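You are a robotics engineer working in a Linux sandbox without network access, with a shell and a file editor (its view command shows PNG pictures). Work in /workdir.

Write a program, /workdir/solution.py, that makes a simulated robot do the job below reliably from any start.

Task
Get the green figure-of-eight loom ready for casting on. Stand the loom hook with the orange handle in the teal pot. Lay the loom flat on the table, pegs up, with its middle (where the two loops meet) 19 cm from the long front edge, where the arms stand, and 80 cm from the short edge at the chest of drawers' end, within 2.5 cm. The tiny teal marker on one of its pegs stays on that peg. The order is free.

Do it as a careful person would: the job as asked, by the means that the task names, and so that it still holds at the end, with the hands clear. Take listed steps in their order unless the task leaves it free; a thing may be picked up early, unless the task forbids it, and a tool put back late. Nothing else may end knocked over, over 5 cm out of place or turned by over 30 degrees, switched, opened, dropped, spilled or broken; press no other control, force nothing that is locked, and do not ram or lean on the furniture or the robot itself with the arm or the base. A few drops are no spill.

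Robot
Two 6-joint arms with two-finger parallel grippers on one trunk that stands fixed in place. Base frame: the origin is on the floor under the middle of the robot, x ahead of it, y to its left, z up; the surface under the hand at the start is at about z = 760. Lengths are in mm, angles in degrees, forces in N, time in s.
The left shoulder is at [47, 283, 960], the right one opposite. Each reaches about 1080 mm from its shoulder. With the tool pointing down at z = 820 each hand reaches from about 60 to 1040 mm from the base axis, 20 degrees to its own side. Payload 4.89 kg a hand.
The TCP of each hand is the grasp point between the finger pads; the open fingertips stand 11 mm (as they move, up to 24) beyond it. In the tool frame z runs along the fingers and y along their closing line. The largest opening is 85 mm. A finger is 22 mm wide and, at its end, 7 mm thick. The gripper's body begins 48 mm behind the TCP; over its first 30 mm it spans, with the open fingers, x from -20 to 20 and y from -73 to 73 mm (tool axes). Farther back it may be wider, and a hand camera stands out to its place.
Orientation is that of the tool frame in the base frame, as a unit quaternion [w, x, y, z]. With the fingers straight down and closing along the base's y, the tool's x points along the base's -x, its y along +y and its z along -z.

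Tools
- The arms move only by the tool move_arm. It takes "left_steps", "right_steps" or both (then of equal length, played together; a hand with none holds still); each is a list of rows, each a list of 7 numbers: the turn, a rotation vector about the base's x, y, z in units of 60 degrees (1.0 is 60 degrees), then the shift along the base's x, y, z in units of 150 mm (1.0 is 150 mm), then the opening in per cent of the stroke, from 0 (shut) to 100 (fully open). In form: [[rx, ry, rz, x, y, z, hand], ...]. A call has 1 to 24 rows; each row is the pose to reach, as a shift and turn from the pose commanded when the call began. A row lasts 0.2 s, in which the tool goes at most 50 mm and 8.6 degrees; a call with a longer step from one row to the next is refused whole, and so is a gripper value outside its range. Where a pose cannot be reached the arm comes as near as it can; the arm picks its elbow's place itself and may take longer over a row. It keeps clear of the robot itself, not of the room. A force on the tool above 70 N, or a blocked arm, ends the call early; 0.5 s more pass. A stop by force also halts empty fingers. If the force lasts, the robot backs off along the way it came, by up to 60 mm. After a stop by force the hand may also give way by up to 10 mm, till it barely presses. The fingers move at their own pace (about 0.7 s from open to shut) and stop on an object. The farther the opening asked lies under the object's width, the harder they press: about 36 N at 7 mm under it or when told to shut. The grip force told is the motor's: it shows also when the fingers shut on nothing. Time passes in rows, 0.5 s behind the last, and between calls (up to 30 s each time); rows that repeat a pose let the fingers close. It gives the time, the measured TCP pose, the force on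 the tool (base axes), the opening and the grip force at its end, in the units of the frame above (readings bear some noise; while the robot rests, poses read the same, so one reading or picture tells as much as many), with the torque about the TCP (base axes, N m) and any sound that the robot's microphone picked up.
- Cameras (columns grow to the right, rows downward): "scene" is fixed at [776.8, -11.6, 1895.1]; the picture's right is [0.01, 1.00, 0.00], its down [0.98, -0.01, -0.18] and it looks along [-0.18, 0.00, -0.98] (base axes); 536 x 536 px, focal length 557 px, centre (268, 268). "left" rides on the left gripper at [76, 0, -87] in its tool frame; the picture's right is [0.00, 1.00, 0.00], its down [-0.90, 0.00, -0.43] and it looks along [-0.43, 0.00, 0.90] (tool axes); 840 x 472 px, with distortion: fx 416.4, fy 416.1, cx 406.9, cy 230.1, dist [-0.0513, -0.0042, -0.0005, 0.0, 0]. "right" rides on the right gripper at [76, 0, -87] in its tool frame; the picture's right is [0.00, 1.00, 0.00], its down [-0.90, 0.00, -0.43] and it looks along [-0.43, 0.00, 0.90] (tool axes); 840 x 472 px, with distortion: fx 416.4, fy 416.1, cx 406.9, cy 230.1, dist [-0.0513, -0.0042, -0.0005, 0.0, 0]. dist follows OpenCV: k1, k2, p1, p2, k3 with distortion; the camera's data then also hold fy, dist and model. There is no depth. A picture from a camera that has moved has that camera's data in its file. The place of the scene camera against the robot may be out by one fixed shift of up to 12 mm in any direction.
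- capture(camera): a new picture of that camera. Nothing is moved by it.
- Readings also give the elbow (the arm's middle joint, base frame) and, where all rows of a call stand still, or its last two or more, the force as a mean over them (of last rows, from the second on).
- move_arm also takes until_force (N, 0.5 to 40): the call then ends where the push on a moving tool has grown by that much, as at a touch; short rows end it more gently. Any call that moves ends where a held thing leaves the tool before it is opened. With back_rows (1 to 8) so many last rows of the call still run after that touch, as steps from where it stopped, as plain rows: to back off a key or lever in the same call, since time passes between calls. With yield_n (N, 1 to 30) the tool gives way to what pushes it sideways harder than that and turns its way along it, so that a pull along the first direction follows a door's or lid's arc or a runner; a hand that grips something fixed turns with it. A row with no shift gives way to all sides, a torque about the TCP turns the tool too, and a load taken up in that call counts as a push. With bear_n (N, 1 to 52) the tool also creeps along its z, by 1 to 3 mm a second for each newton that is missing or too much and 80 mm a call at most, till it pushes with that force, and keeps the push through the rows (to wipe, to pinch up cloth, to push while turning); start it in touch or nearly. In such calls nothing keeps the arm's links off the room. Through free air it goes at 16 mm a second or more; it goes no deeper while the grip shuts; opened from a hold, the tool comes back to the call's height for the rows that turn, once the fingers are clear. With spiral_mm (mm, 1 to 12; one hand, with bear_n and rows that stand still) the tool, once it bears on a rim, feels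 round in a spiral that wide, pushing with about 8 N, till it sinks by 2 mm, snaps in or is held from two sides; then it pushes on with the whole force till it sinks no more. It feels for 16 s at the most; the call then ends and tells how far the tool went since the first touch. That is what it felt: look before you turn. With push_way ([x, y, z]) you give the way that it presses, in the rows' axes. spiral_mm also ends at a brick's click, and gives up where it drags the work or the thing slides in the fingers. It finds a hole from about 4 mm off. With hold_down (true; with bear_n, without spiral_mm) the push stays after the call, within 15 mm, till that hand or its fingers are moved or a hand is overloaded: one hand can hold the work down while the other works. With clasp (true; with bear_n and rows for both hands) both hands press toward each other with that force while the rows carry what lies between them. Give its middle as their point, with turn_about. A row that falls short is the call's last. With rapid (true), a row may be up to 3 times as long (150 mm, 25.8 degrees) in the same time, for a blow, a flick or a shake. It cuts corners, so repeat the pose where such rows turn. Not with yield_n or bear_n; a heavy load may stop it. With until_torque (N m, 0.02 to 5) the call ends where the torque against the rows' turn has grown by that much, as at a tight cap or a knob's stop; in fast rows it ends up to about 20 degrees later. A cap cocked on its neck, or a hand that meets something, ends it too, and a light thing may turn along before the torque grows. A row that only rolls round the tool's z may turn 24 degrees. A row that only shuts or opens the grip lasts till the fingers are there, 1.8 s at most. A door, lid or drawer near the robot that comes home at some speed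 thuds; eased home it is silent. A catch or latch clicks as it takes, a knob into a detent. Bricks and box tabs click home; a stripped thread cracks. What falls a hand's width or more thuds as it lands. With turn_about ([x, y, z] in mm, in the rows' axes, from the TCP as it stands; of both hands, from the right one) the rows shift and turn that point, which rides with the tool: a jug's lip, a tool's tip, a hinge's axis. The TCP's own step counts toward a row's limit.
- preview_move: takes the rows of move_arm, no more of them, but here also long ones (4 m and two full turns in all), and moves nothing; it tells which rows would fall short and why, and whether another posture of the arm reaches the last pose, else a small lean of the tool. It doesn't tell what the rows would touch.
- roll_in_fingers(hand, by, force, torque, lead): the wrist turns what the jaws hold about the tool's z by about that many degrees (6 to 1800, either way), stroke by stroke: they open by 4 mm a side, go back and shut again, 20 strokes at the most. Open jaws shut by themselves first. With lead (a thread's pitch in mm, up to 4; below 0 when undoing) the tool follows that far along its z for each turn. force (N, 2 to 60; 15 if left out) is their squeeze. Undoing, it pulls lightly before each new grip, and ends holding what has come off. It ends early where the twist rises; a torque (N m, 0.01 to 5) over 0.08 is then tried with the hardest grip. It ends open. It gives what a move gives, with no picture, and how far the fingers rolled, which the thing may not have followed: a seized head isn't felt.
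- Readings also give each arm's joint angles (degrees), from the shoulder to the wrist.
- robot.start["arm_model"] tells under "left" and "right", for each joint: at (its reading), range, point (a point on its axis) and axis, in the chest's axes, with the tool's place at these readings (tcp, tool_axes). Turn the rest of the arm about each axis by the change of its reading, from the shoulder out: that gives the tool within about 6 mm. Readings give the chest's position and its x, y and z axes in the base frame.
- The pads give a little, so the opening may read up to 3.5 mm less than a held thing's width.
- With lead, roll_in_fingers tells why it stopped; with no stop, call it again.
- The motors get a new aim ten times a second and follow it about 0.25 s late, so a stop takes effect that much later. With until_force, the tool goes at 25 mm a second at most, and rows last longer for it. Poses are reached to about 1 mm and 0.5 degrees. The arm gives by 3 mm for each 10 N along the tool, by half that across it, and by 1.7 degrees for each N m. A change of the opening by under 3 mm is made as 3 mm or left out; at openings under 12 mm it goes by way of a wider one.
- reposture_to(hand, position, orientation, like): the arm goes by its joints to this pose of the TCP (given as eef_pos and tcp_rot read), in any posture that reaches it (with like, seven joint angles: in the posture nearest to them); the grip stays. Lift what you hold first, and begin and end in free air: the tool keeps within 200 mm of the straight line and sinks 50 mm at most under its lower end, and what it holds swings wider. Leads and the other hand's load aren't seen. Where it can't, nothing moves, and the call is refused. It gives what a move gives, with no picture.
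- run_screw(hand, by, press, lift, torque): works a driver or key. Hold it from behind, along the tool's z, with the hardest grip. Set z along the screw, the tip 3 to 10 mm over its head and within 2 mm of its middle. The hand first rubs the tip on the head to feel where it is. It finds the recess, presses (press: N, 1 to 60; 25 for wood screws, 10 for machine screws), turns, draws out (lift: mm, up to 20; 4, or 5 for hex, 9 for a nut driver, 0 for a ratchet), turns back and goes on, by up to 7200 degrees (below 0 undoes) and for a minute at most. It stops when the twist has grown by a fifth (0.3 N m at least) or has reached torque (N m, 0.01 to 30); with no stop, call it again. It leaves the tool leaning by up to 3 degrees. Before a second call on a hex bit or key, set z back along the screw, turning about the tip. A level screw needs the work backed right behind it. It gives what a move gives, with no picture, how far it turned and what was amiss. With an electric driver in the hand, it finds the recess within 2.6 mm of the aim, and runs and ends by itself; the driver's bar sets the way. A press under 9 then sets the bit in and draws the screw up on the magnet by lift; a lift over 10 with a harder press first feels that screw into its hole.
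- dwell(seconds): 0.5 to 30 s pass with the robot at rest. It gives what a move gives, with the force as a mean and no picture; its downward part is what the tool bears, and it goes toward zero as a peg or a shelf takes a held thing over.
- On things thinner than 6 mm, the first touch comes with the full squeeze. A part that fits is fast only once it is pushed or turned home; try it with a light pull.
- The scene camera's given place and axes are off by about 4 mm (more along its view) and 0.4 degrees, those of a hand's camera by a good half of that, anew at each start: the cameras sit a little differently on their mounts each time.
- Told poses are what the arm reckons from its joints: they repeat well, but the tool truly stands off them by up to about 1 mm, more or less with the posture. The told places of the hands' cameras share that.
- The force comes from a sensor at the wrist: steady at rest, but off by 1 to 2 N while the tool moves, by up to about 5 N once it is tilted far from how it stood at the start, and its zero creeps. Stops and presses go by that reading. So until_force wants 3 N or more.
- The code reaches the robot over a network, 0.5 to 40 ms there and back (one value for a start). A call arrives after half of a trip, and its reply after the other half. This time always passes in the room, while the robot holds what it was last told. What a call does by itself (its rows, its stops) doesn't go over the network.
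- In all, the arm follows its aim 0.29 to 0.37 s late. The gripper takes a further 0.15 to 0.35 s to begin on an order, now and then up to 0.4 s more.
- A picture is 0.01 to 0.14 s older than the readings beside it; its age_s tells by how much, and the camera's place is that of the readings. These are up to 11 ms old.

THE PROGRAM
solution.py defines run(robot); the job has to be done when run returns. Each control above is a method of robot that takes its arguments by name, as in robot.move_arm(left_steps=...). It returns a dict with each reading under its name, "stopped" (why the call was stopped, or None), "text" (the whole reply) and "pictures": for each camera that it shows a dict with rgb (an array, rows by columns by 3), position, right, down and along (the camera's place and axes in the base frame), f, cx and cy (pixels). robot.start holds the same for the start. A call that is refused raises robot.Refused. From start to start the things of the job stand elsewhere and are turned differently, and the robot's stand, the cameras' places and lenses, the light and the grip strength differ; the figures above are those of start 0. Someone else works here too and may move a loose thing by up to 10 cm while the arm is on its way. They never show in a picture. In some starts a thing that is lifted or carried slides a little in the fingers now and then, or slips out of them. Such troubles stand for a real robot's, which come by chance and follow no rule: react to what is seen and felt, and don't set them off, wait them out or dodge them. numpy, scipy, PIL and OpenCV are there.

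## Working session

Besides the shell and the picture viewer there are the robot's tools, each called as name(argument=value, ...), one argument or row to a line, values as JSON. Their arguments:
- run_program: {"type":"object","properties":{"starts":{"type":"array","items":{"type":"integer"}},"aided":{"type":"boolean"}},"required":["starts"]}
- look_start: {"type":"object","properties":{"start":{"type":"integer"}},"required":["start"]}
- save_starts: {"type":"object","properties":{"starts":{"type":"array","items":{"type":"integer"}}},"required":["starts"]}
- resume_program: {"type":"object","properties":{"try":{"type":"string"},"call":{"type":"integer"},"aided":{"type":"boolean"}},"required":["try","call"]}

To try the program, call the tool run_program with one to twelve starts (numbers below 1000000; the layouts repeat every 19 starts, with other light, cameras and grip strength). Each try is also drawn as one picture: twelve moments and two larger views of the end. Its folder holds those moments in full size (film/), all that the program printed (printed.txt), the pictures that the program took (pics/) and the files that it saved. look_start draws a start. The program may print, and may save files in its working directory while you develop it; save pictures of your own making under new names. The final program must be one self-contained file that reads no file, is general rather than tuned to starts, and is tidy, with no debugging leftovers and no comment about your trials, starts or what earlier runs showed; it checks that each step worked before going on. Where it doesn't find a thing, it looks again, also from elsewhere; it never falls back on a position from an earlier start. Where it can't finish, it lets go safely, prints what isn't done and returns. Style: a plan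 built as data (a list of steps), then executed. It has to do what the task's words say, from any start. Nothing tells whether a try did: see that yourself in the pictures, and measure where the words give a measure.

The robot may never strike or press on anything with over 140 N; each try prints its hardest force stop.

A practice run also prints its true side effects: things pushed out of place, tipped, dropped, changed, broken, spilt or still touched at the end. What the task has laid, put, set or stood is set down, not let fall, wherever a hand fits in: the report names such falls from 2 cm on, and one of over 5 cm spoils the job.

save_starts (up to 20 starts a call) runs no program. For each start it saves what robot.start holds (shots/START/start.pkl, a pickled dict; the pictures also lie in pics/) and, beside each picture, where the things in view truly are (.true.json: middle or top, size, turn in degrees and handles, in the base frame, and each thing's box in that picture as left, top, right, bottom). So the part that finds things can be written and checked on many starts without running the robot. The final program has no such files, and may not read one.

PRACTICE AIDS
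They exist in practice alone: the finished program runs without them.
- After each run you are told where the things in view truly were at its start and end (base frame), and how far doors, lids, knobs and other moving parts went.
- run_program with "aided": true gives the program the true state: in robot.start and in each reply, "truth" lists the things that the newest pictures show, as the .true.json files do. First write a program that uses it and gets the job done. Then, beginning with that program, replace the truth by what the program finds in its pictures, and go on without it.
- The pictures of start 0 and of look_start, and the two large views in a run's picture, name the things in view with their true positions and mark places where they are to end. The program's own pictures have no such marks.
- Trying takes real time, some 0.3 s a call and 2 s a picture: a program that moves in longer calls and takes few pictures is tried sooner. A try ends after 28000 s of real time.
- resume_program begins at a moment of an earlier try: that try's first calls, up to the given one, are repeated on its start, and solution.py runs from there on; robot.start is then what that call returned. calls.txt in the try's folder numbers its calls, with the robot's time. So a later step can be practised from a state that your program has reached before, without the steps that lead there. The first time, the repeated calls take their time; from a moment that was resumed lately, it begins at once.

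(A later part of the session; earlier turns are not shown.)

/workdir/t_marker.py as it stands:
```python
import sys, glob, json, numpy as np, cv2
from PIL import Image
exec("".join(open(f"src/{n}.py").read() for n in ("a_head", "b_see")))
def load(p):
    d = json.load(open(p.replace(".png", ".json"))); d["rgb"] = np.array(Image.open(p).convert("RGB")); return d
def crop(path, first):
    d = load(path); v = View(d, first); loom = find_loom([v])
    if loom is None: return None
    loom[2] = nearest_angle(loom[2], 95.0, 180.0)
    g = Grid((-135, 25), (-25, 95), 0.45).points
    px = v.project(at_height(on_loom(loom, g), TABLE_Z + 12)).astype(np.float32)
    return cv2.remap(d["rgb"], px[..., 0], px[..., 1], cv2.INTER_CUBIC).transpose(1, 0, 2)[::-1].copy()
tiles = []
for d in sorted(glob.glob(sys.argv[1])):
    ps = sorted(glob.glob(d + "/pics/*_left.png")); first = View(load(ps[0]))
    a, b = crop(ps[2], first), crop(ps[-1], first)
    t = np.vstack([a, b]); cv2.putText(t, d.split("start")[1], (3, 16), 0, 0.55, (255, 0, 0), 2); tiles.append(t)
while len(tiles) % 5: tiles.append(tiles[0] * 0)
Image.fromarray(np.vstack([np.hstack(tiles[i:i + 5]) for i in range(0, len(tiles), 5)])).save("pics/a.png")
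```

View /workdir/runs/027_start2002/film.png

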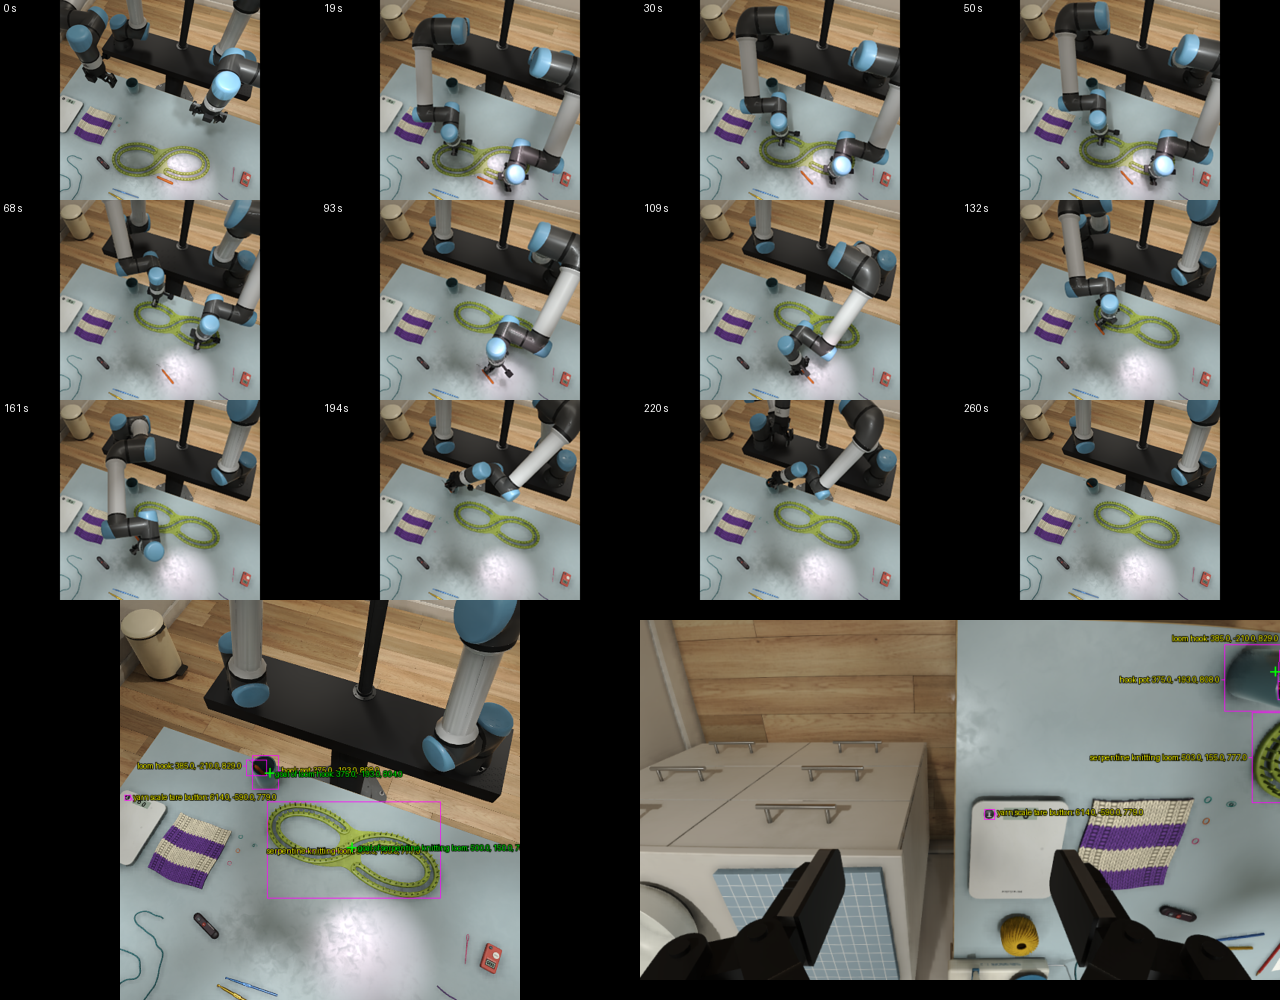

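View /workdir/pics/a.png

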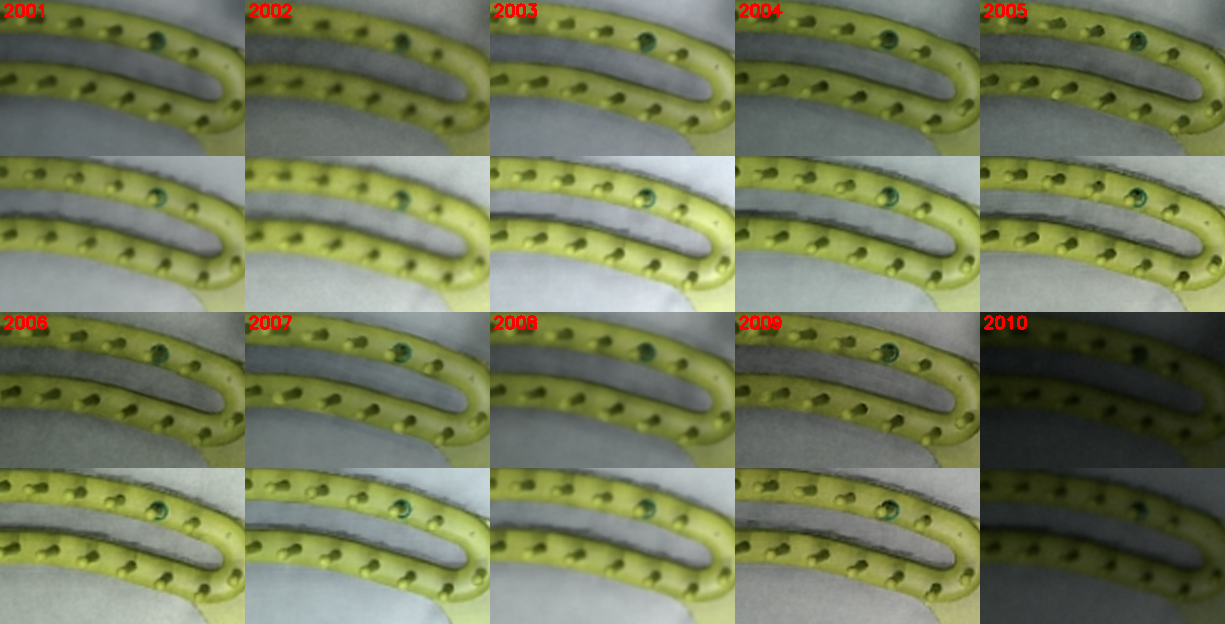

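```bash
cd /workdir && sed -n 720,1100p solution.py
```

```text
HAND_OUTLINES = {opening: hand_outline(opening) for opening in (HOOK_OPENING, NARROW_OPENING)}


def room_for(job, points):
    """How far these points keep from the pot and the loom, sideways, as they come down from above."""
    to_pot = distance.cdist(points[points[:, 2] < RIM_Z + 6.0, :2], [job.pot]) - POT_OUTER
    to_loom = distance.cdist(points[points[:, 2] < PEG_Z - 2.0, :2], on_loom(job.loom, TRACK)) - TRACK_WIDTH / 2
    return min(to_pot.min(initial=np.inf), to_loom.min(initial=np.inf))


def room_for_hand(job, pose, opening):
    """The hand's room at a pose; it counts as less for each time that a finger has met something there."""
    room = room_for(job, pose[:3] + tool_turn(*pose[3:]).apply(HAND_OUTLINES[opening]))
    met = sum(np.linalg.norm(pose[:3] - place) < 12.0 for place in job.blocked)
    return min(room, 0.0) - 8.0 * met if met else room


def hook_line(handle):
    """Points along the whole hook, from its butt to its tip."""
    return handle[0] + np.linspace(0.0, HOOK_LENGTH / HANDLE_LENGTH, 15)[:, None] * (handle[1] - handle[0])


def hook_grip(arms, hand, handle, pitch, from_butt=GRIP_FROM_BUTT, opening=HOOK_OPENING):
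    """The hold with the fingertips' lower corner just under the handle, so far from its first end."""
    butt, neck = handle
    middle, along = (butt + neck) / 2, (neck - butt) / np.linalg.norm(neck - butt)
    yaw = arms.wrist_yaw(hand, azimuth(along), neck)
    corner = [-FINGER_HALF_WIDTH, 0.0, fingertip_reach(0.0)]
    pose = tool_pose(middle + (from_butt - HANDLE_LENGTH / 2) * along - 4.7 * UP, yaw, pitch, corner)
    butt_in_tool = tool_turn(yaw, pitch).inv().apply(middle - HANDLE_LENGTH / 2 * along - pose[:3])
    return Hold(hand, butt_in_tool, pitch + np.degrees(np.arcsin(along[2])), pose, opening, None)


def hook_lookout(arms, handle, hold):
    """A pose over the hook, turned as for the grip, that has all of it in view between the fingers."""
    yaw, pitch = hold.picked_at[3:]
    eye = handle.mean(axis=0) + np.r_[-48.0 * heading(yaw), 215.0]
    return arms.raised(hold.hand, camera_pose(eye, yaw, CAMERA_SLANT - min(pitch, 8.0)), RIM_Z)


def above_grip(arms, hold):
    return arms.raised(hold.hand, hold.picked_at, OVER_THE_RIM_Z)


def way_to_grip(arms, handle, hold):
    lookout = hook_lookout(arms, handle, hold)
    return [*arms.overhead({hold.hand: lookout})[hold.hand], above_grip(arms, hold), hold.picked_at]


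def nearer_hand_first(arms, handle):
    return sorted(HANDS, key=lambda hand: np.linalg.norm(handle[1, :2] - arms.base(hand)))


def grip_for_pot(job, handle, room=8.0):
    """A grip at the neck, with the fingers leaning toward the butt so as to follow it into the pot, or None."""
    arms = job.arms
    for pitch, hand in itertools.product((26.0, 16.0), nearer_hand_first(arms, handle)):
        hold = hook_grip(arms, hand, handle, pitch)
        way = way_to_grip(arms, handle, hold)
        if room_for_hand(job, hold.picked_at, hold.opening) < room or not arms.reaches({hand: way}):
            continue
        ahead = azimuth(job.pot - arms.base(hand))
        yaws = ahead + np.array([-20.0, 30.0, -70.0, 70.0]) * (1.0 if hand == "left" else -1.0)
        for yaw in yaws[np.argsort(abs(yaws - hold.picked_at[3]) + 1.2 * abs(yaws - ahead))]:
            hold = hold._replace(yaw_at_pot=yaw)
            if arms.reaches({hand: [*way, *(pot_pose(hold, job.pot, z) for z in (HOVER_Z, POT_FLOOR_Z))]}):
                return hold
    return None


def any_grip(job, handle):
    """The grip, anywhere along the handle, that is in reach and has the most room."""
    arms = job.arms
    choices = itertools.product((68.0, 48.0, GRIP_FROM_BUTT), (12.0, 0.0, 26.0, 40.0), (handle, handle[::-1]),
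                                nearer_hand_first(arms, handle))
    holds = [hook_grip(arms, hand, ends, pitch, from_butt, NARROW_OPENING) for from_butt, pitch, ends, hand in choices]
    rooms = [min(room_for_hand(job, hold.picked_at, hold.opening), 14.0) for hold in holds]
    for room, hold in sorted(zip(rooms, holds), key=lambda choice: -choice[0]):
        if arms.reaches({hold.hand: way_to_grip(arms, handle, hold)}):
            return hold
    raise Setback("the hook is out of reach")


def find_hook(job):
    last_seen = None if job.handle is None else job.handle.mean(axis=0)
    job.handle = job.search("the hook", find_handle, job.lookouts(last_seen, 330.0))


def hover_over_hook(job):
    """Look at the hook from two places close by, and choose the grip."""
    arms = job.arms
    far = [hand for hand in HANDS if np.linalg.norm(arms.pose(hand)[:2] - job.handle[1, :2]) > 250.0]
    if far:
        arms.travel(**{hand: parking(hand) for hand in far})
    job.hold = grip_for_pot(job, job.handle) or any_grip(job, job.handle)
    for _ in range(4):
        hand, pose = job.hold.hand, hook_lookout(arms, job.handle, job.hold)
        from_pot, aside = pose[:2] - job.pot, heading(pose[3] + 90.0)
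        toward = from_pot if np.linalg.norm(from_pot) < 200.0 else arms.base(hand) - pose[:2]
        beside = pose + np.r_[np.copysign(65.0, toward @ aside) * aside, 0.0, 0.0, 0.0]
        arms.travel(**{other(hand): parking(other(hand)), hand: beside})
        side_view = arms.look(hand)
        arms.follow({hand: [pose]})
        handle = find_handle_in_depth(arms.look(hand), side_view)
        if handle is None:
            raise Setback("the hook was not seen under the hand")
        change, job.handle = np.linalg.norm((handle - job.handle)[:, :2], axis=1).max(), handle
        job.hold = grip_for_pot(job, handle) or any_grip(job, handle)
        if change < 25.0 and job.hold.hand == hand and abs(job.hold.picked_at[3] - pose[3]) < 30.0:
            return
    raise Setback("the hook did not stay in one place")


def confirm_hook_held(job):
    if not 6.0 < job.arms.width(job.hold.hand) < 16.0:
        raise Setback("the hook is not in the hand")


def grip_hook(job):
    """Feel for what the hook lies on, shut the fingers just above that, and lift a little."""
    arms, hand, pose = job.arms, job.hold.hand, job.hold.picked_at
    arms.follow({hand: [above_grip(arms, job.hold)]}, pace=20.0)
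    arms.grip([hand], job.hold.opening)
    touched = arms.follow({hand: [pose + [0, 0, 6, 0, 0]]}, pace=5.0, touch=5.0)
    if touched or arms.follow({hand: [pose - [0, 0, 11, 0, 0]]}, pace=0.8, touch=4.0):
        if arms.pose(hand)[2] > pose[2] + 8.0:
            job.blocked.append(pose[:3])
            raise Setback("a finger came down on something beside the hook")
        arms.shift([hand], 1.8 * UP)
    job.put_down = put_hook_down
    arms.grip([hand], 0.0)
    confirm_hook_held(job)
    arms.shift([hand], 22.0 * UP, pace=6.0)
    confirm_hook_held(job)


def put_hook_down(job):
    """Lay the hook where the hold says, or note where it was lost; then open the fingers."""
    arms, hand, pose = job.arms, job.hold.hand, job.hold.picked_at
    carried = arms.pose(hand)[:2] - pose[:2]
    if arms.width(hand) < 1.0:
        job.handle = job.handle + np.r_[carried, 0.0]
    else:
        if np.linalg.norm(carried) > 10.0:
            arms.travel(**{other(hand): parking(other(hand))})
            arms.travel(**{hand: above_grip(arms, job.hold)})
        if not arms.follow({hand: [pose + [0, 0, 6, 0, 0]]}, pace=5.0, touch=4.0):
            arms.follow({hand: [pose - [0, 0, 8, 0, 0]]}, pace=0.8, touch=3.0)
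    arms.grip([hand], max(arms.width(hand) + 12.0, NARROW_OPENING))


def lay_hook_aside(job):
    """Carry the hook, low, to a free place near by from which it can be taken for the pot."""
    arms, hand = job.arms, job.hold.hand
    middle, lift = job.handle[:, :2].mean(axis=0), np.array([0.0, 0.0, 45.0, 0.0, 0.0])
    grid = Grid(middle - 300.0, middle + 300.0, 1.0)
    free = clearance_map([job.view], grid, job.loom)
    beyond_loom = job.goal + 220.0 * job.inward
    shifts = [reach * heading(angle) for reach in (70.0, 110.0, 150.0, 200.0) for angle in range(0, 360, 20)]
    for shift in sorted(shifts, key=lambda by: np.linalg.norm(middle + by - beyond_loom) + 1.2 * np.linalg.norm(by)):
        handle = at_height(job.handle[:, :2] + shift, HANDLE_Z)
        pose = job.hold.picked_at + np.r_[shift, HANDLE_Z - job.handle[:, 2].mean(), 0.0, 0.0]
        way = [job.hold.picked_at + lift, pose + lift]
        rooms = [min(room_for_hand(job, at, NARROW_OPENING), room_for(job, hook_line(ends + lift[:3])))
                 for at, ends in zip(np.linspace(*way, 12), np.linspace(job.handle, handle, 12))]
        lies_free = min(grid.read(free, hook_line(handle)[:, :2]).min(), room_for(job, hook_line(handle))) > 20.0
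        if not lies_free or room_for_hand(job, pose, NARROW_OPENING) < 8.0 or min(rooms) < min(rooms[0] - 1.0, 8.0):
            continue
        if arms.reaches({hand: [*way, pose]}) and grip_for_pot(job, handle, room=20.0):
            job.handle, job.hold = handle, job.hold._replace(picked_at=pose)
            arms.follow({hand: way}, pace=15.0)
            confirm_hook_held(job)
            put_hook_down(job)
            return
    raise Setback("there is no free place for the hook near by")


def make_hook_handy(job):
    """Where the hook cannot be taken the right way for the pot, first lay it on a better place."""
    if job.hold.yaw_at_pot is None:
        for step in (grip_hook, lay_hook_aside, let_go, find_hook, hover_over_hook):
            step(job)
    if job.hold.yaw_at_pot is None:
        raise Setback("the hook cannot be taken for the pot where it lies")


# ---------------------------------------------------------------- standing the hook in the pot

UPRIGHT = 70.0
BUTT_OFF_AXIS = 14.0
HOVER_Z = RIM_Z + 30.0


def hook_in_pot(job):
    """Whether the handle shows in the pot's mouth without reaching out over its rim."""
    job.pot = job.search("the pot", find_pot, job.lookouts(job.pot, 380.0))
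    for points in orange_patches(job.view, RIM_Z * UP, UP, least=60):
        radii = np.linalg.norm(points[:, :2] - job.pot, axis=1)
        if np.median(radii) < POT_INNER and radii.max() < POT_OUTER + 14.0:
            return True
    return False


def hook_pose(hold, butt, yaw, rise):
    """The hand's pose that has the butt at a place and the hook rising from it toward `yaw`."""
    return tool_pose(butt, yaw, hold.tilt - rise, hold.butt)


def pot_pose(hold, pot, z):
    butt = np.r_[pot - BUTT_OFF_AXIS * heading(hold.yaw_at_pot), z]
    return hook_pose(hold, butt, hold.yaw_at_pot, UPRIGHT)


def way_round_loom(job, start):
    """A place near the pot that the butt can get to in a straight line past the loom, or None."""
    def is_open(place):
        line = np.linspace(start, place, 30)
        return ((place - job.goal) @ job.inward > 120.0 - FROM_FRONT_EDGE
                and distance.cdist(line, on_loom(job.loom, TRACK)).min() > 65.0
                and distance.cdist(line, [job.pot]).min() > 190.0)
    places = Grid(np.minimum(start, job.pot) - 60.0, np.maximum(start, job.pot) + 60.0, 25.0).points.reshape(-1, 2)
    return min(filter(is_open, places), default=None,
               key=lambda place: np.linalg.norm(place - start) + 1.2 * np.linalg.norm(place - job.pot))


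def carry_hook(job):
    """Carry the hook low past the loom where there is such a way, then raise it upright over the pot."""
    arms, hold = job.arms, job.hold
    here = arms.pose(hold.hand)
    start = (here[:3] + arms.turn(hold.hand).apply(hold.butt))[:2]
    via = way_round_loom(job, start)
    low_ways = [] if via is None else [
        [hook_pose(hold, np.r_[start + 0.2 * (via - start), TABLE_Z + 30.0], here[3], 22.0),
         hook_pose(hold, np.r_[via, TABLE_Z + 30.0], here[3], rise)] for rise in (22.0, 40.0, 58.0)]
    way = next((way for way in low_ways if arms.reaches({hold.hand: way})), [above_grip(arms, hold)])
    above = pot_pose(hold, job.pot, HOVER_Z)
    beside = above + np.r_[80.0 * heading(azimuth(way[-1][:2] - job.pot)), 0.0, 0.0, 0.0]
    arms.follow({hold.hand: [*way, beside, above]}, pace=22.0, swing=5.0)
    confirm_hook_held(job)


def sight_held_hook(job, view):
    """The hold as this picture from the side shows it, or None."""
    arms, hold = job.arms, job.hold
    pose, turn = arms.pose(hold.hand), arms.turn(hold.hand)
    pinch = pose[:3] + turn.apply([0.0, 0.0, 18.0])
    for a, b, width in orange_bars(view, pose[:3], turn.apply([0.0, 1.0, 0.0])):
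        top, butt = sorted((a, b), key=lambda end: np.linalg.norm(end - pinch))
        if np.linalg.norm(top - pinch) < 40.0 and 45.0 < np.linalg.norm(top - butt) < 115.0 and width < 32.0:
            rise = np.degrees(np.arctan2((top - butt)[2], (top - butt)[:2] @ heading(pose[3])))
            return hold._replace(butt=turn.inv().apply(butt - pose[:3]), tilt=pose[4] + rise)
    return None


def watching_poses(job, watcher):
    """Poses from which the free hand sees the held hook from the side, and the pot under it."""
    for reach, side in itertools.product((250.0, 370.0), (-65.0, 65.0, -100.0, 100.0, -45.0, 45.0, -128.0, 128.0)):
        eye = np.r_[job.pot + reach * heading(job.hold.yaw_at_pot + side), RIM_Z + 270.0]
        yaw = job.arms.wrist_yaw(watcher, job.hold.yaw_at_pot + side + 180.0, eye)
        pose = camera_pose(eye, yaw, np.degrees(np.arctan(reach / 235.0)))
        if job.arms.reaches(job.arms.overhead({watcher: pose})):
            yield pose


def aim_at_pot(job):
    """Line the butt up with the pot's mouth while the free hand watches; tell whether it can watch."""
    arms, hand = job.arms, job.hold.hand
    watcher = other(hand)
    for pose in itertools.islice(watching_poses(job, watcher), 4):
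        arms.travel(**{watcher: pose})
        for _ in range(4):
            view = arms.look(watcher)
            pot, hold = find_pot(view), sight_held_hook(job, view)
            job.pot = job.pot if pot is None else pot
            job.hold = hold or job.hold
            above = pot_pose(job.hold, job.pot, HOVER_Z)
            error = abs(above - arms.pose(hand))
            arms.follow({hand: [above]}, pace=15.0, swing=4.0)
            confirm_hook_held(job)
            if pot is None or hold is None:
                break
            if error[:3].max() < 8.0 and error[4] < 6.0:
                return True
        arms.travel(**{watcher: parking(watcher)})
    return False


def lower_hook(job):
    """Lower the butt till it touches, and tell whether that is at the depth of the pot's floor."""
    arms, hand = job.arms, job.hold.hand
    pose = pot_pose(job.hold, job.pot, POT_FLOOR_Z)
    if not arms.follow({hand: [pose + [0, 0, 10, 0, 0]]}, pace=5.0, touch=4.0):
        arms.follow({hand: [pose - [0, 0, 14, 0, 0]]}, pace=0.9, touch=3.0)
    confirm_hook_held(job)
    return arms.pose(hand)[2] < pose[2] + 18.0


def pot_still_there(job):
    pot = find_pot(job.arms.look(other(job.hold.hand)))
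    return pot is not None and np.linalg.norm(pot - job.pot) < 15.0


def seat_hook(job):
    for _ in range(3):
        watched = aim_at_pot(job)
        if lower_hook(job) and (not watched or pot_still_there(job)):
            return
        job.arms.follow({job.hold.hand: [pot_pose(job.hold, job.pot, HOVER_Z)]}, pace=10.0)
    raise Setback("the hook did not get down into the pot")


def release_hook(job):
    arms, hand = job.arms, job.hold.hand
    arms.grip([hand], NARROW_OPENING)
    arms.shift([hand], arms.turn(hand).apply([0.0, 0.0, -70.0]) + 10.0 * UP, pace=8.0)
    arms.opening[hand] = OPEN
    arms.follow({hand: [arms.pose(hand) + [0, 0, 90, 0, 0]]})
    arms.travel(**{hand: parking(hand)})


# ---------------------------------------------------------------- the plan

def let_go(job):
    """Put down what the fingers were last shut on; lift the hands clear and open them."""
    arms = job.arms
    if 0.0 in arms.opening.values():
        job.put_down(job)
    for hand in HANDS:
        if arms.opening[hand] < OPEN:
            arms.follow({hand: [arms.raised(hand, arms.pose(hand), OVER_THE_RIM_Z)]})
            arms.grip([hand], OPEN)


def park(job):
    job.arms.travel(**{hand: parking(hand) for hand in HANDS})


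def hands_clear(job):
    return all(np.linalg.norm(job.arms.pose(hand) - parking(hand)) < 30.0 for hand in HANDS)


Stage = namedtuple("Stage", "aim holds steps")

LOOM_STEPS = [choose_place, hover_over_loom, grip_loom, carry_loom, set_loom_down]
HOOK_STEPS = [find_hook, hover_over_hook, make_hook_handy, grip_hook, carry_hook, seat_hook, release_hook]
PLAN = [
    Stage("measure the table", table_measured, [measure_table]),
    Stage("lay the loom in its place", loom_in_place, LOOM_STEPS),
    Stage("stand the hook in the pot", hook_in_pot, HOOK_STEPS),
    Stage("see that the loom is still in its place", loom_in_place, LOOM_STEPS),
]
FINISH = Stage("take the hands clear", hands_clear, [park])
ATTEMPTS = 14


def carry_out(job, stage):
    """Go through a stage's steps until its check holds; after a setback, let go and begin again."""
    for job.attempt in range(ATTEMPTS + 1):
        try:
            let_go(job)
            if stage.holds(job):
                return True
            if job.attempt < ATTEMPTS:
                for step in stage.steps:
                    step(job)
        except (Setback, job.arms.robot.Refused) as trouble:
            print(f"{stage.aim}: {trouble}")
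    return False


def run(robot):
    job = Job(robot)
    undone = list(itertools.dropwhile(lambda stage: carry_out(job, stage), PLAN))
    if not carry_out(job, FINISH):
        undone.append(FINISH)
    print("Not done: " + "; ".join(stage.aim for stage in undone) if undone else "Done.")
```

run_program(
  starts=[2011,2012,2013,2014,2015,2016,2017,2018,2019,2020],
)

```text
start 2011: the program ran to its end; ended at 117 s after 69 calls; force stops 0; side effects: none; picture: runs/028_start2011/film.png
truly, at the start (base frame, mm): loom hook middle [880.0, 186.0, 766.0], turned -90.0 degrees; hook pot middle [488.0, -228.0, 808.0], turned 5.0 degrees; serpentine knitting loom middle [792.0, 149.0, 777.0], turned -90.0 degrees; craft table front top [490.0, 150.0, 760.0], turned -90.0 degrees; coil stitch marker middle [655.0, -134.0, 761.0], turned -90.0 degrees; oval stitch marker middle [654.0, -133.0, 761.0], turned -93.0 degrees; ring stitch marker middle [645.0, -185.0, 761.0], turned -90.0 degrees; ring stitch marker middle [690.0, -172.0, 761.0], turned -60.0 degrees; ring stitch marker middle [735.0, -178.0, 761.0], turned -30.0 degrees; knitted swatch middle [743.0, -313.0, 765.0], its own corners [[640.0, -218.0, 765.0], [642.0, -405.0, 765.0], [840.0, -403.0, 765.0], [837.0, -216.0, 765.0]], 100% lying open
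truly, at the end (base frame, mm): loom hook middle [496.0, -247.0, 830.0], turned -76.0 degrees; hook pot middle [488.0, -228.0, 808.0], turned 5.0 degrees; serpentine knitting loom middle [553.0, 150.0, 777.0], turned -108.0 degrees; craft table front top [490.0, 150.0, 760.0], turned -90.0 degrees
truly, parts that move: yarn scale tare button slides from 0 (shut) to 2 (open) mm: -0 at the start, -0 to -0 on the way, -0 at the end; spot key slides from 0 (shut) to 1 (open) mm: -0 at the start, -0 to -0 on the way, -0 at the end; lamp key slides from 0 (shut) to 1 (open) mm: -0 at the start, -0 to -0 on the way, -0 at the end; reset key slides from 0 (shut) to 1 (open) mm: -0 at the start, -0 to -0 on the way, -0 at the end; count key slides from 0 (shut) to 1 (open) mm: -0 at the start, -0 to -0 on the way, -0 at the end
Done.

start 2012: the program ran to its end; ended at 125 s after 72 calls; force stops 0; side effects: none; picture: runs/028_start2012/film.png
truly, at the start (base frame, mm): loom hook middle [830.0, 186.0, 766.0], turned -90.0 degrees; hook pot middle [355.0, -242.0, 808.0], turned -126.0 degrees; serpentine knitting loom middle [742.0, 150.0, 777.0], turned -90.0 degrees; craft table front top [440.0, 150.0, 760.0], turned -90.0 degrees; yarn needle middle [658.0, 555.0, 762.0], turned 6.0 degrees; ring stitch marker middle [595.0, -185.0, 761.0], turned -90.0 degrees; oval stitch marker middle [604.0, -133.0, 761.0], turned -93.0 degrees; reset key middle [635.0, 612.0, 777.0], slid to -0.0 (shut 0.0, open 1.0); ring stitch marker middle [640.0, -172.0, 761.0], turned -60.0 degrees; count key middle [650.0, 628.0, 777.0], slid to -0.0 (shut 0.0, open 1.0); row counter middle [660.0, 620.0, 768.0], turned -97.0 degrees; ring stitch marker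 middle [685.0, -178.0, 761.0], turned -30.0 degrees; knitted swatch middle [694.0, -313.0, 765.0], its own corners [[590.0, -218.0, 765.0], [592.0, -405.0, 765.0], [790.0, -403.0, 765.0], [787.0, -216.0, 765.0]], 100% lying open; coil stitch marker middle [688.0, 65.0, 772.0], turned -90.0 degrees
truly, at the end (base frame, mm): loom hook middle [360.0, -262.0, 830.0], turned -86.0 degrees; hook pot middle [355.0, -242.0, 808.0], turned -125.0 degrees; serpentine knitting loom middle [501.0, 151.0, 777.0], turned -107.0 degrees; craft table front top [440.0, 150.0, 760.0], turned -90.0 degrees; yarn scale tare button middle [614.0, -590.0, 779.0], slid to -0.0 (shut 0.0, open 2.0); reset key middle [635.0, 612.0, 777.0], slid to -0.0 (shut 0.0, open 1.0)
truly, parts that move: reset key slides from 0 (shut) to 1 (open) mm: -0 at the start, -0 to -0 on the way, -0 at the end; count key slides from 0 (shut) to 1 (open) mm: -0 at the start, -0 to -0 on the way, -0 at the end; yarn scale tare button slides from 0 (shut) to 2 (open) mm: -0 at the start, -0 to -0 on the way, -0 at the end; spot key slides from 0 (shut) to 1 (open) mm: -0 at the start, -0 to -0 on the way, -0 at the end; lamp key slides from 0 (shut) to 1 (open) mm: -0 at the start, -0 to -0 on the way, -0 at the end
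Done.

start 2013: the program ran to its end; ended at 125 s after 73 calls; force stops 0; side effects: none; picture: runs/028_start2013/film.png
truly, at the start (base frame, mm): loom hook middle [780.0, 236.0, 766.0], turned -90.0 degrees; hook pot middle [363.0, -379.0, 808.0], turned 135.0 degrees; serpentine knitting loom middle [692.0, 199.0, 777.0], turned -90.0 degrees; craft table front top [390.0, 200.0, 760.0], turned -90.0 degrees; knitted swatch middle [644.0, -263.0, 765.0], its own corners [[540.0, -168.0, 765.0], [542.0, -355.0, 765.0], [740.0, -353.0, 765.0], [737.0, -166.0, 765.0]], 100% lying open; ring stitch marker middle [635.0, -128.0, 761.0], turned -30.0 degrees; ring stitch marker middle [590.0, -122.0, 761.0], turned -60.0 degrees; ring stitch marker middle [545.0, -135.0, 761.0], turned -90.0 degrees; coil stitch marker middle [555.0, -83.0, 761.0], turned -90.0 degrees; oval stitch marker middle [554.0, -83.0, 761.0], turned -93.0 degrees; spot key middle [815.0, -129.0, 773.0], slid to -0.0 (shut 0.0, open 1.0); lamp key middle [822.0, -108.0, 773.0], slid to -0.0 (shut 0.0, open 1.0); yarn scale middle [650.0, -485.0, 769.0], turned -90.0 degrees; lamp remote middle [823.0, -103.0, 766.0], turned -110.0 degrees; coil stitch marker middle [638.0, 115.0, 772.0], turned -90.0 degrees; yarn cake middle [855.0, -460.0, 788.0], turned 145.0 degrees
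truly, at the end (base frame, mm): loom hook middle [366.0, -398.0, 830.0], turned -88.0 degrees; hook pot middle [363.0, -379.0, 808.0], turned 135.0 degrees; serpentine knitting loom middle [452.0, 196.0, 777.0], turned -107.0 degrees; craft table front top [390.0, 200.0, 760.0], turned -90.0 degrees; reset key middle [585.0, 661.0, 777.0], slid to -0.0 (shut 0.0, open 1.0); count key middle [600.0, 678.0, 777.0], slid to -0.0 (shut 0.0, open 1.0); yarn scale tare button middle [564.0, -540.0, 779.0], slid to -0.0 (shut 0.0, open 2.0); row counter middle [610.0, 670.0, 768.0], turned -97.0 degrees; yarn needle middle [608.0, 605.0, 762.0], turned 6.0 degrees
truly, parts that move: spot key slides from 0 (shut) to 1 (open) mm: -0 at the start, -0 to -0 on the way, -0 at the end; lamp key slides from 0 (shut) to 1 (open) mm: -0 at the start, -0 to -0 on the way, -0 at the end; yarn scale tare button slides from 0 (shut) to 2 (open) mm: -0 at the start, -0 to -0 on the way, -0 at the end; count key slides from 0 (shut) to 1 (open) mm: -0 at the start, -0 to -0 on the way, -0 at the end; reset key slides from 0 (shut) to 1 (open) mm: -0 at the start, -0 to -0 on the way, -0 at the end
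Done.

start 2014: the program ran to its end; ended at 118 s after 69 calls; force stops 0; side effects: none; picture: runs/028_start2014/film.png
truly, at the start (base frame, mm): loom hook middle [880.0, 186.0, 766.0], turned -90.0 degrees; hook pot middle [541.0, -293.0, 808.0], turned -75.0 degrees; serpentine knitting loom middle [792.0, 150.0, 777.0], turned -90.0 degrees; craft table front top [490.0, 150.0, 760.0], turned -90.0 degrees; ring stitch marker middle [645.0, -185.0, 761.0], turned -90.0 degrees; coil stitch marker middle [655.0, -133.0, 761.0], turned -90.0 degrees; oval stitch marker middle [654.0, -133.0, 761.0], turned -93.0 degrees; ring stitch marker middle [690.0, -172.0, 761.0], turned -60.0 degrees; ring stitch marker middle [735.0, -178.0, 761.0], turned -30.0 degrees
truly, at the end (base frame, mm): loom hook middle [545.0, -313.0, 829.0], turned -83.0 degrees; hook pot middle [541.0, -293.0, 808.0], turned -75.0 degrees; serpentine knitting loom middle [551.0, 153.0, 777.0], turned -108.0 degrees; craft table front top [490.0, 150.0, 760.0], turned -90.0 degrees
truly, parts that move: yarn scale tare button slides from 0 (shut) to 2 (open) mm: -0 at the start, -0 to -0 on the way, -0 at the end; spot key slides from 0 (shut) to 1 (open) mm: -0 at the start, -0 to -0 on the way, -0 at the end; lamp key slides from 0 (shut) to 1 (open) mm: -0 at the start, -0 to -0 on the way, -0 at the end; reset key slides from 0 (shut) to 1 (open) mm: -0 at the start, -0 to -0 on the way, -0 at the end; count key slides from 0 (shut) to 1 (open) mm: -0 at the start, -0 to -0 on the way, -0 at the end
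Done.

start 2015: the program ran to its end; ended at 128 s after 72 calls; force stops 0; side effects: none; picture: runs/028_start2015/film.png
truly, at the start (base frame, mm): loom hook middle [880.0, 186.0, 766.0], turned -90.0 degrees; hook pot middle [431.0, -356.0, 808.0], turned -84.0 degrees; serpentine knitting loom middle [792.0, 149.0, 777.0], turned -90.0 degrees; craft table front top [490.0, 150.0, 760.0], turned -90.0 degrees; ring stitch marker middle [645.0, -185.0, 761.0], turned -90.0 degrees; ring stitch marker middle [690.0, -172.0, 761.0], turned -60.0 degrees; knitted swatch middle [743.0, -313.0, 765.0], its own corners [[640.0, -218.0, 765.0], [642.0, -405.0, 765.0], [840.0, -403.0, 765.0], [837.0, -216.0, 765.0]], 100% lying open; coil stitch marker middle [655.0, -134.0, 761.0], turned -90.0 degrees; oval stitch marker middle [654.0, -133.0, 761.0], turned -93.0 degrees; ring stitch marker middle [735.0, -178.0, 761.0], turned -30.0 degrees
truly, at the end (base frame, mm): loom hook middle [435.0, -375.0, 829.0], turned -79.0 degrees; hook pot middle [431.0, -356.0, 808.0], turned -84.0 degrees; serpentine knitting loom middle [551.0, 149.0, 777.0], turned -108.0 degrees; craft table front top [490.0, 150.0, 760.0], turned -90.0 degrees
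truly, parts that move: yarn scale tare button slides from 0 (shut) to 2 (open) mm: -0 at the start, -0 to -0 on the way, -0 at the end; spot key slides from 0 (shut) to 1 (open) mm: -0 at the start, -0 to -0 on the way, -0 at the end; lamp key slides from 0 (shut) to 1 (open) mm: -0 at the start, -0 to -0 on the way, -0 at the end; reset key slides from 0 (shut) to 1 (open) mm: -0 at the start, -0 to -0 on the way, -0 at the end; count key slides from 0 (shut) to 1 (open) mm: -0 at the start, -0 to -0 on the way, -0 at the end
Done.

start 2016: the program ran to its end; ended at 127 s after 72 calls; force stops 0; side effects: none; picture: runs/028_start2016/film.png
truly, at the start (base frame, mm): loom hook middle [830.0, 186.0, 766.0], turned -90.0 degrees; hook pot middle [383.0, -248.0, 808.0], turned -90.0 degrees; serpentine knitting loom middle [742.0, 149.0, 777.0], turned -90.0 degrees; craft table front top [440.0, 150.0, 760.0], turned -90.0 degrees; coil stitch marker middle [605.0, -134.0, 761.0], turned -90.0 degrees; oval stitch marker middle [604.0, -133.0, 761.0], turned -93.0 degrees; ring stitch marker middle [595.0, -185.0, 761.0], turned -90.0 degrees; ring stitch marker middle [640.0, -172.0, 761.0], turned -60.0 degrees; ring stitch marker middle [685.0, -178.0, 761.0], turned -30.0 degrees; knitted swatch middle [693.0, -313.0, 765.0], its own corners [[590.0, -218.0, 765.0], [592.0, -405.0, 765.0], [790.0, -403.0, 765.0], [787.0, -216.0, 765.0]], 100% lying open
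truly, at the end (base frame, mm): loom hook middle [387.0, -267.0, 830.0], turned -83.0 degrees; hook pot middle [383.0, -248.0, 808.0], turned -90.0 degrees; serpentine knitting loom middle [498.0, 149.0, 777.0], turned -107.0 degrees; craft table front top [440.0, 150.0, 760.0], turned -90.0 degrees; yarn scale tare button middle [614.0, -590.0, 779.0], slid to -0.0 (shut 0.0, open 2.0); reset key middle [635.0, 611.0, 777.0], slid to -0.0 (shut 0.0, open 1.0)
truly, parts that move: yarn scale tare button slides from 0 (shut) to 2 (open) mm: -0 at the start, -0 to -0 on the way, -0 at the end; spot key slides from 0 (shut) to 1 (open) mm: -0 at the start, -0 to -0 on the way, -0 at the end; lamp key slides from 0 (shut) to 1 (open) mm: -0 at the start, -0 to -0 on the way, -0 at the end; reset key slides from 0 (shut) to 1 (open) mm: -0 at the start, -0 to -0 on the way, -0 at the end; count key slides from 0 (shut) to 1 (open) mm: -0 at the start, -0 to -0 on the way, -0 at the end
Done.

start 2017: the program ran to its end; ended at 117 s after 69 calls; force stops 0; side effects: none; picture: runs/028_start2017/film.png
truly, at the start (base frame, mm): loom hook middle [780.0, 186.0, 766.0], turned -90.0 degrees; hook pot middle [464.0, -410.0, 808.0], turned -97.0 degrees; serpentine knitting loom middle [692.0, 149.0, 777.0], turned -90.0 degrees; craft table front top [390.0, 150.0, 760.0], turned -90.0 degrees; ring stitch marker middle [635.0, -178.0, 761.0], turned -30.0 degrees; ring stitch marker middle [590.0, -172.0, 761.0], turned -60.0 degrees; ring stitch marker middle [545.0, -185.0, 761.0], turned -90.0 degrees; knitted swatch middle [643.0, -313.0, 765.0], its own corners [[540.0, -218.0, 765.0], [542.0, -405.0, 765.0], [740.0, -403.0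, 765.0], [737.0, -216.0, 765.0]], 100% lying open; coil stitch marker middle [555.0, -133.0, 761.0], turned -90.0 degrees; oval stitch marker middle [554.0, -133.0, 761.0], turned -93.0 degrees; spot key middle [815.0, -179.0, 773.0], slid to -0.0 (shut 0.0, open 1.0); coil stitch marker middle [638.0, 65.0, 772.0], turned -90.0 degrees; lamp key middle [822.0, -158.0, 773.0], slid to -0.0 (shut 0.0, open 1.0); lamp remote middle [823.0, -153.0, 766.0], turned -110.0 degrees
truly, at the end (base frame, mm): loom hook middle [469.0, -429.0, 830.0], turned -83.0 degrees; hook pot middle [464.0, -410.0, 808.0], turned -97.0 degrees; serpentine knitting loom middle [454.0, 148.0, 777.0], turned -108.0 degrees; craft table front top [390.0, 150.0, 760.0], turned -90.0 degrees; yarn scale tare button middle [564.0, -590.0, 779.0], slid to -0.0 (shut 0.0, open 2.0); reset key middle [585.0, 611.0, 777.0], slid to -0.0 (shut 0.0, open 1.0); count key middle [600.0, 628.0, 777.0], slid to -0.0 (shut 0.0, open 1.0); row counter middle [610.0, 620.0, 768.0], turned -97.0 degrees; notions box lid middle [608.0, 810.0, 792.0], turned to -0.0 degrees (shut 0.0, open 115.0)
truly, parts that move: spot key slides from 0 (shut) to 1 (open) mm: -0 at the start, -0 to -0 on the way, -0 at the end; lamp key slides from 0 (shut) to 1 (open) mm: -0 at the start, -0 to -0 on the way, -0 at the end; yarn scale tare button slides from 0 (shut) to 2 (open) mm: -0 at the start, -0 to -0 on the way, -0 at the end; count key slides from 0 (shut) to 1 (open) mm: -0 at the start, -0 to -0 on the way, -0 at the end; reset key slides from 0 (shut) to 1 (open) mm: -0 at the start, -0 to -0 on the way, -0 at the end; notions box lid turns from 0 (shut) to 115 (open) degrees: -0 at the start, -0 to -0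 on the way, -0 at the end
Done.

start 2018: the program ran to its end; ended at 121 s after 70 calls; force stops 0; side effects: none; picture: runs/028_start2018/film.png
truly, at the start (base frame, mm): loom hook middle [830.0, 136.0, 766.0], turned -90.0 degrees; hook pot middle [502.0, -321.0, 808.0], turned 156.0 degrees; serpentine knitting loom middle [742.0, 100.0, 777.0], turned -90.0 degrees; craft table front top [440.0, 100.0, 760.0], turned -90.0 degrees; coil stitch marker middle [605.0, -183.0, 761.0], turned -90.0 degrees; oval stitch marker middle [604.0, -183.0, 761.0], turned -93.0 degrees; ring stitch marker middle [595.0, -235.0, 761.0], turned -90.0 degrees; ring stitch marker middle [640.0, -222.0, 761.0], turned -60.0 degrees; ring stitch marker middle [685.0, -228.0, 761.0], turned -30.0 degrees; coil stitch marker middle [688.0, 15.0, 772.0], turned -90.0 degrees; knitted swatch middle [694.0, -363.0, 765.0], its own corners [[590.0, -268.0, 765.0], [592.0, -455.0, 765.0], [790.0, -453.0, 765.0], [787.0, -266.0, 765.0]], 100% lying open
truly, at the end (base frame, mm): loom hook middle [506.0, -341.0, 830.0], turned -78.0 degrees; hook pot middle [502.0, -321.0, 808.0], turned 156.0 degrees; serpentine knitting loom middle [498.0, 94.0, 777.0], turned -108.0 degrees; craft table front top [440.0, 100.0, 760.0], turned -90.0 degrees; yarn scale tare button middle [614.0, -640.0, 779.0], slid to -0.0 (shut 0.0, open 2.0)
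truly, parts that move: yarn scale tare button slides from 0 (shut) to 2 (open) mm: -0 at the start, -0 to -0 on the way, -0 at the end; count key slides from 0 (shut) to 1 (open) mm: -0 at the start, -0 to -0 on the way, -0 at the end; spot key slides from 0 (shut) to 1 (open) mm: -0 at the start, -0 to -0 on the way, -0 at the end; lamp key slides from 0 (shut) to 1 (open) mm: -0 at the start, -0 to -0 on the way, -0 at the end; reset key slides from 0 (shut) to 1 (open) mm: -0 at the start, -0 to -0 on the way, -0 at the end
Done.

start 2019: the program ran to its end; ended at 117 s after 69 calls; force stops 0; side effects: none; picture: runs/028_start2019/film.png
truly, at the start (base frame, mm): loom hook middle [880.0, 186.0, 766.0], turned -90.0 degrees; hook pot middle [568.0, -374.0, 808.0], turned -154.0 degrees; serpentine knitting loom middle [792.0, 149.0, 777.0], turned -90.0 degrees; craft table front top [490.0, 150.0, 760.0], turned -90.0 degrees; ring stitch marker middle [645.0, -185.0, 761.0], turned -90.0 degrees; coil stitch marker middle [655.0, -134.0, 761.0], turned -90.0 degrees; oval stitch marker middle [654.0, -133.0, 761.0], turned -93.0 degrees; ring stitch marker middle [690.0, -172.0, 761.0], turned -60.0 degrees; ring stitch marker middle [735.0, -178.0, 761.0], turned -30.0 degrees; knitted swatch middle [743.0, -313.0, 765.0], its own corners [[640.0, -218.0, 765.0], [642.0, -405.0, 765.0], [840.0, -403.0, 765.0], [837.0, -216.0, 765.0]], 100% lying open; yarn needle middle [708.0, 555.0, 762.0], turned 6.0 degrees
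truly, at the end (base frame, mm): loom hook middle [576.0, -392.0, 829.0], turned -80.0 degrees; hook pot middle [568.0, -374.0, 808.0], turned -154.0 degrees; serpentine knitting loom middle [553.0, 151.0, 777.0], turned -108.0 degrees; craft table front top [490.0, 150.0, 760.0], turned -90.0 degrees
truly, parts that move: yarn scale tare button slides from 0 (shut) to 2 (open) mm: -0 at the start, -0 to -0 on the way, -0 at the end; spot key slides from 0 (shut) to 1 (open) mm: -0 at the start, -0 to -0 on the way, -0 at the end; lamp key slides from 0 (shut) to 1 (open) mm: -0 at the start, -0 to -0 on the way, -0 at the end; reset key slides from 0 (shut) to 1 (open) mm: -0 at the start, -0 to -0 on the way, -0 at the end; count key slides from 0 (shut) to 1 (open) mm: -0 at the start, -0 to -0 on the way, -0 at the end
Done.

start 2020: the program ran to its end; ended at 120 s after 69 calls; force stops 0; side effects: none; picture: runs/028_start2020/film.png
truly, at the start (base frame, mm): loom hook middle [830.0, 136.0, 766.0], turned -90.0 degrees; hook pot middle [515.0, -230.0, 808.0], turned 101.0 degrees; serpentine knitting loom middle [742.0, 99.0, 777.0], turned -90.0 degrees; craft table front top [440.0, 100.0, 760.0], turned -90.0 degrees; ring stitch marker middle [595.0, -235.0, 761.0], turned -90.0 degrees; coil stitch marker middle [605.0, -184.0, 761.0], turned -90.0 degrees; oval stitch marker middle [604.0, -183.0, 761.0], turned -93.0 degrees; ring stitch marker middle [640.0, -222.0, 761.0], turned -60.0 degrees; ring stitch marker middle [685.0, -228.0, 761.0], turned -30.0 degrees
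truly, at the end (base frame, mm): loom hook middle [519.0, -247.0, 831.0], turned -77.0 degrees; hook pot middle [515.0, -230.0, 808.0], turned 101.0 degrees; serpentine knitting loom middle [499.0, 100.0, 777.0], turned -94.0 degrees; craft table front top [440.0, 100.0, 760.0], turned -90.0 degrees; yarn scale tare button middle [614.0, -640.0, 779.0], slid to -0.0 (shut 0.0, open 2.0)
truly, parts that move: yarn scale tare button slides from 0 (shut) to 2 (open) mm: -0 at the start, -0 to -0 on the way, -0 at the end; spot key slides from 0 (shut) to 1 (open) mm: -0 at the start, -0 to -0 on the way, -0 at the end; lamp key slides from 0 (shut) to 1 (open) mm: -0 at the start, -0 to -0 on the way, -0 at the end; reset key slides from 0 (shut) to 1 (open) mm: -0 at the start, -0 to -0 on the way, -0 at the end; count key slides from 0 (shut) to 1 (open) mm: -0 at the start, -0 to -0 on the way, -0 at the end
Done.
```

```bash
cd /workdir && python3 t_marker.py "runs/028_*" && cmp solution.py /tmp/final_candidate.py && echo unchanged; grep -nE "open\(|truth|pickle|imwrite|\.json|import os" solution.py; for d in runs/027_* runs/028_*; do echo "$d: $(grep -c 'left the tool' $d/printed.txt) slips; last: $(tail -1 $d/printed.txt)"; done
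```

```text
unchanged
937:    def is_open(place):
runs/027_start2001: 2 slips; last: Done.
runs/027_start2002: 2 slips; last: Done.
runs/027_start2003: 0 slips; last: Done.
runs/027_start2004: 0 slips; last: Done.
runs/027_start2005: 0 slips; last: Done.
runs/027_start2006: 0 slips; last: Done.
runs/027_start2007: 1 slips; last: Done.
runs/027_start2008: 0 slips; last: Done.
runs/027_start2009: 0 slips; last: Done.
runs/027_start2010: 2 slips; last: Done.
runs/028_start2011: 0 slips; last: Done.
runs/028_start2012: 0 slips; last: Done.
runs/028_start2013: 0 slips; last: Done.
runs/028_start2014: 0 slips; last: Done.
runs/028_start2015: 0 slips; last: Done.
runs/028_start2016: 0 slips; last: Done.
runs/028_start2017: 0 slips; last: Done.
runs/028_start2018: 0 slips; last: Done.
runs/028_start2019: 0 slips; last: Done.
runs/028_start2020: 0 slips; last: Done.
```

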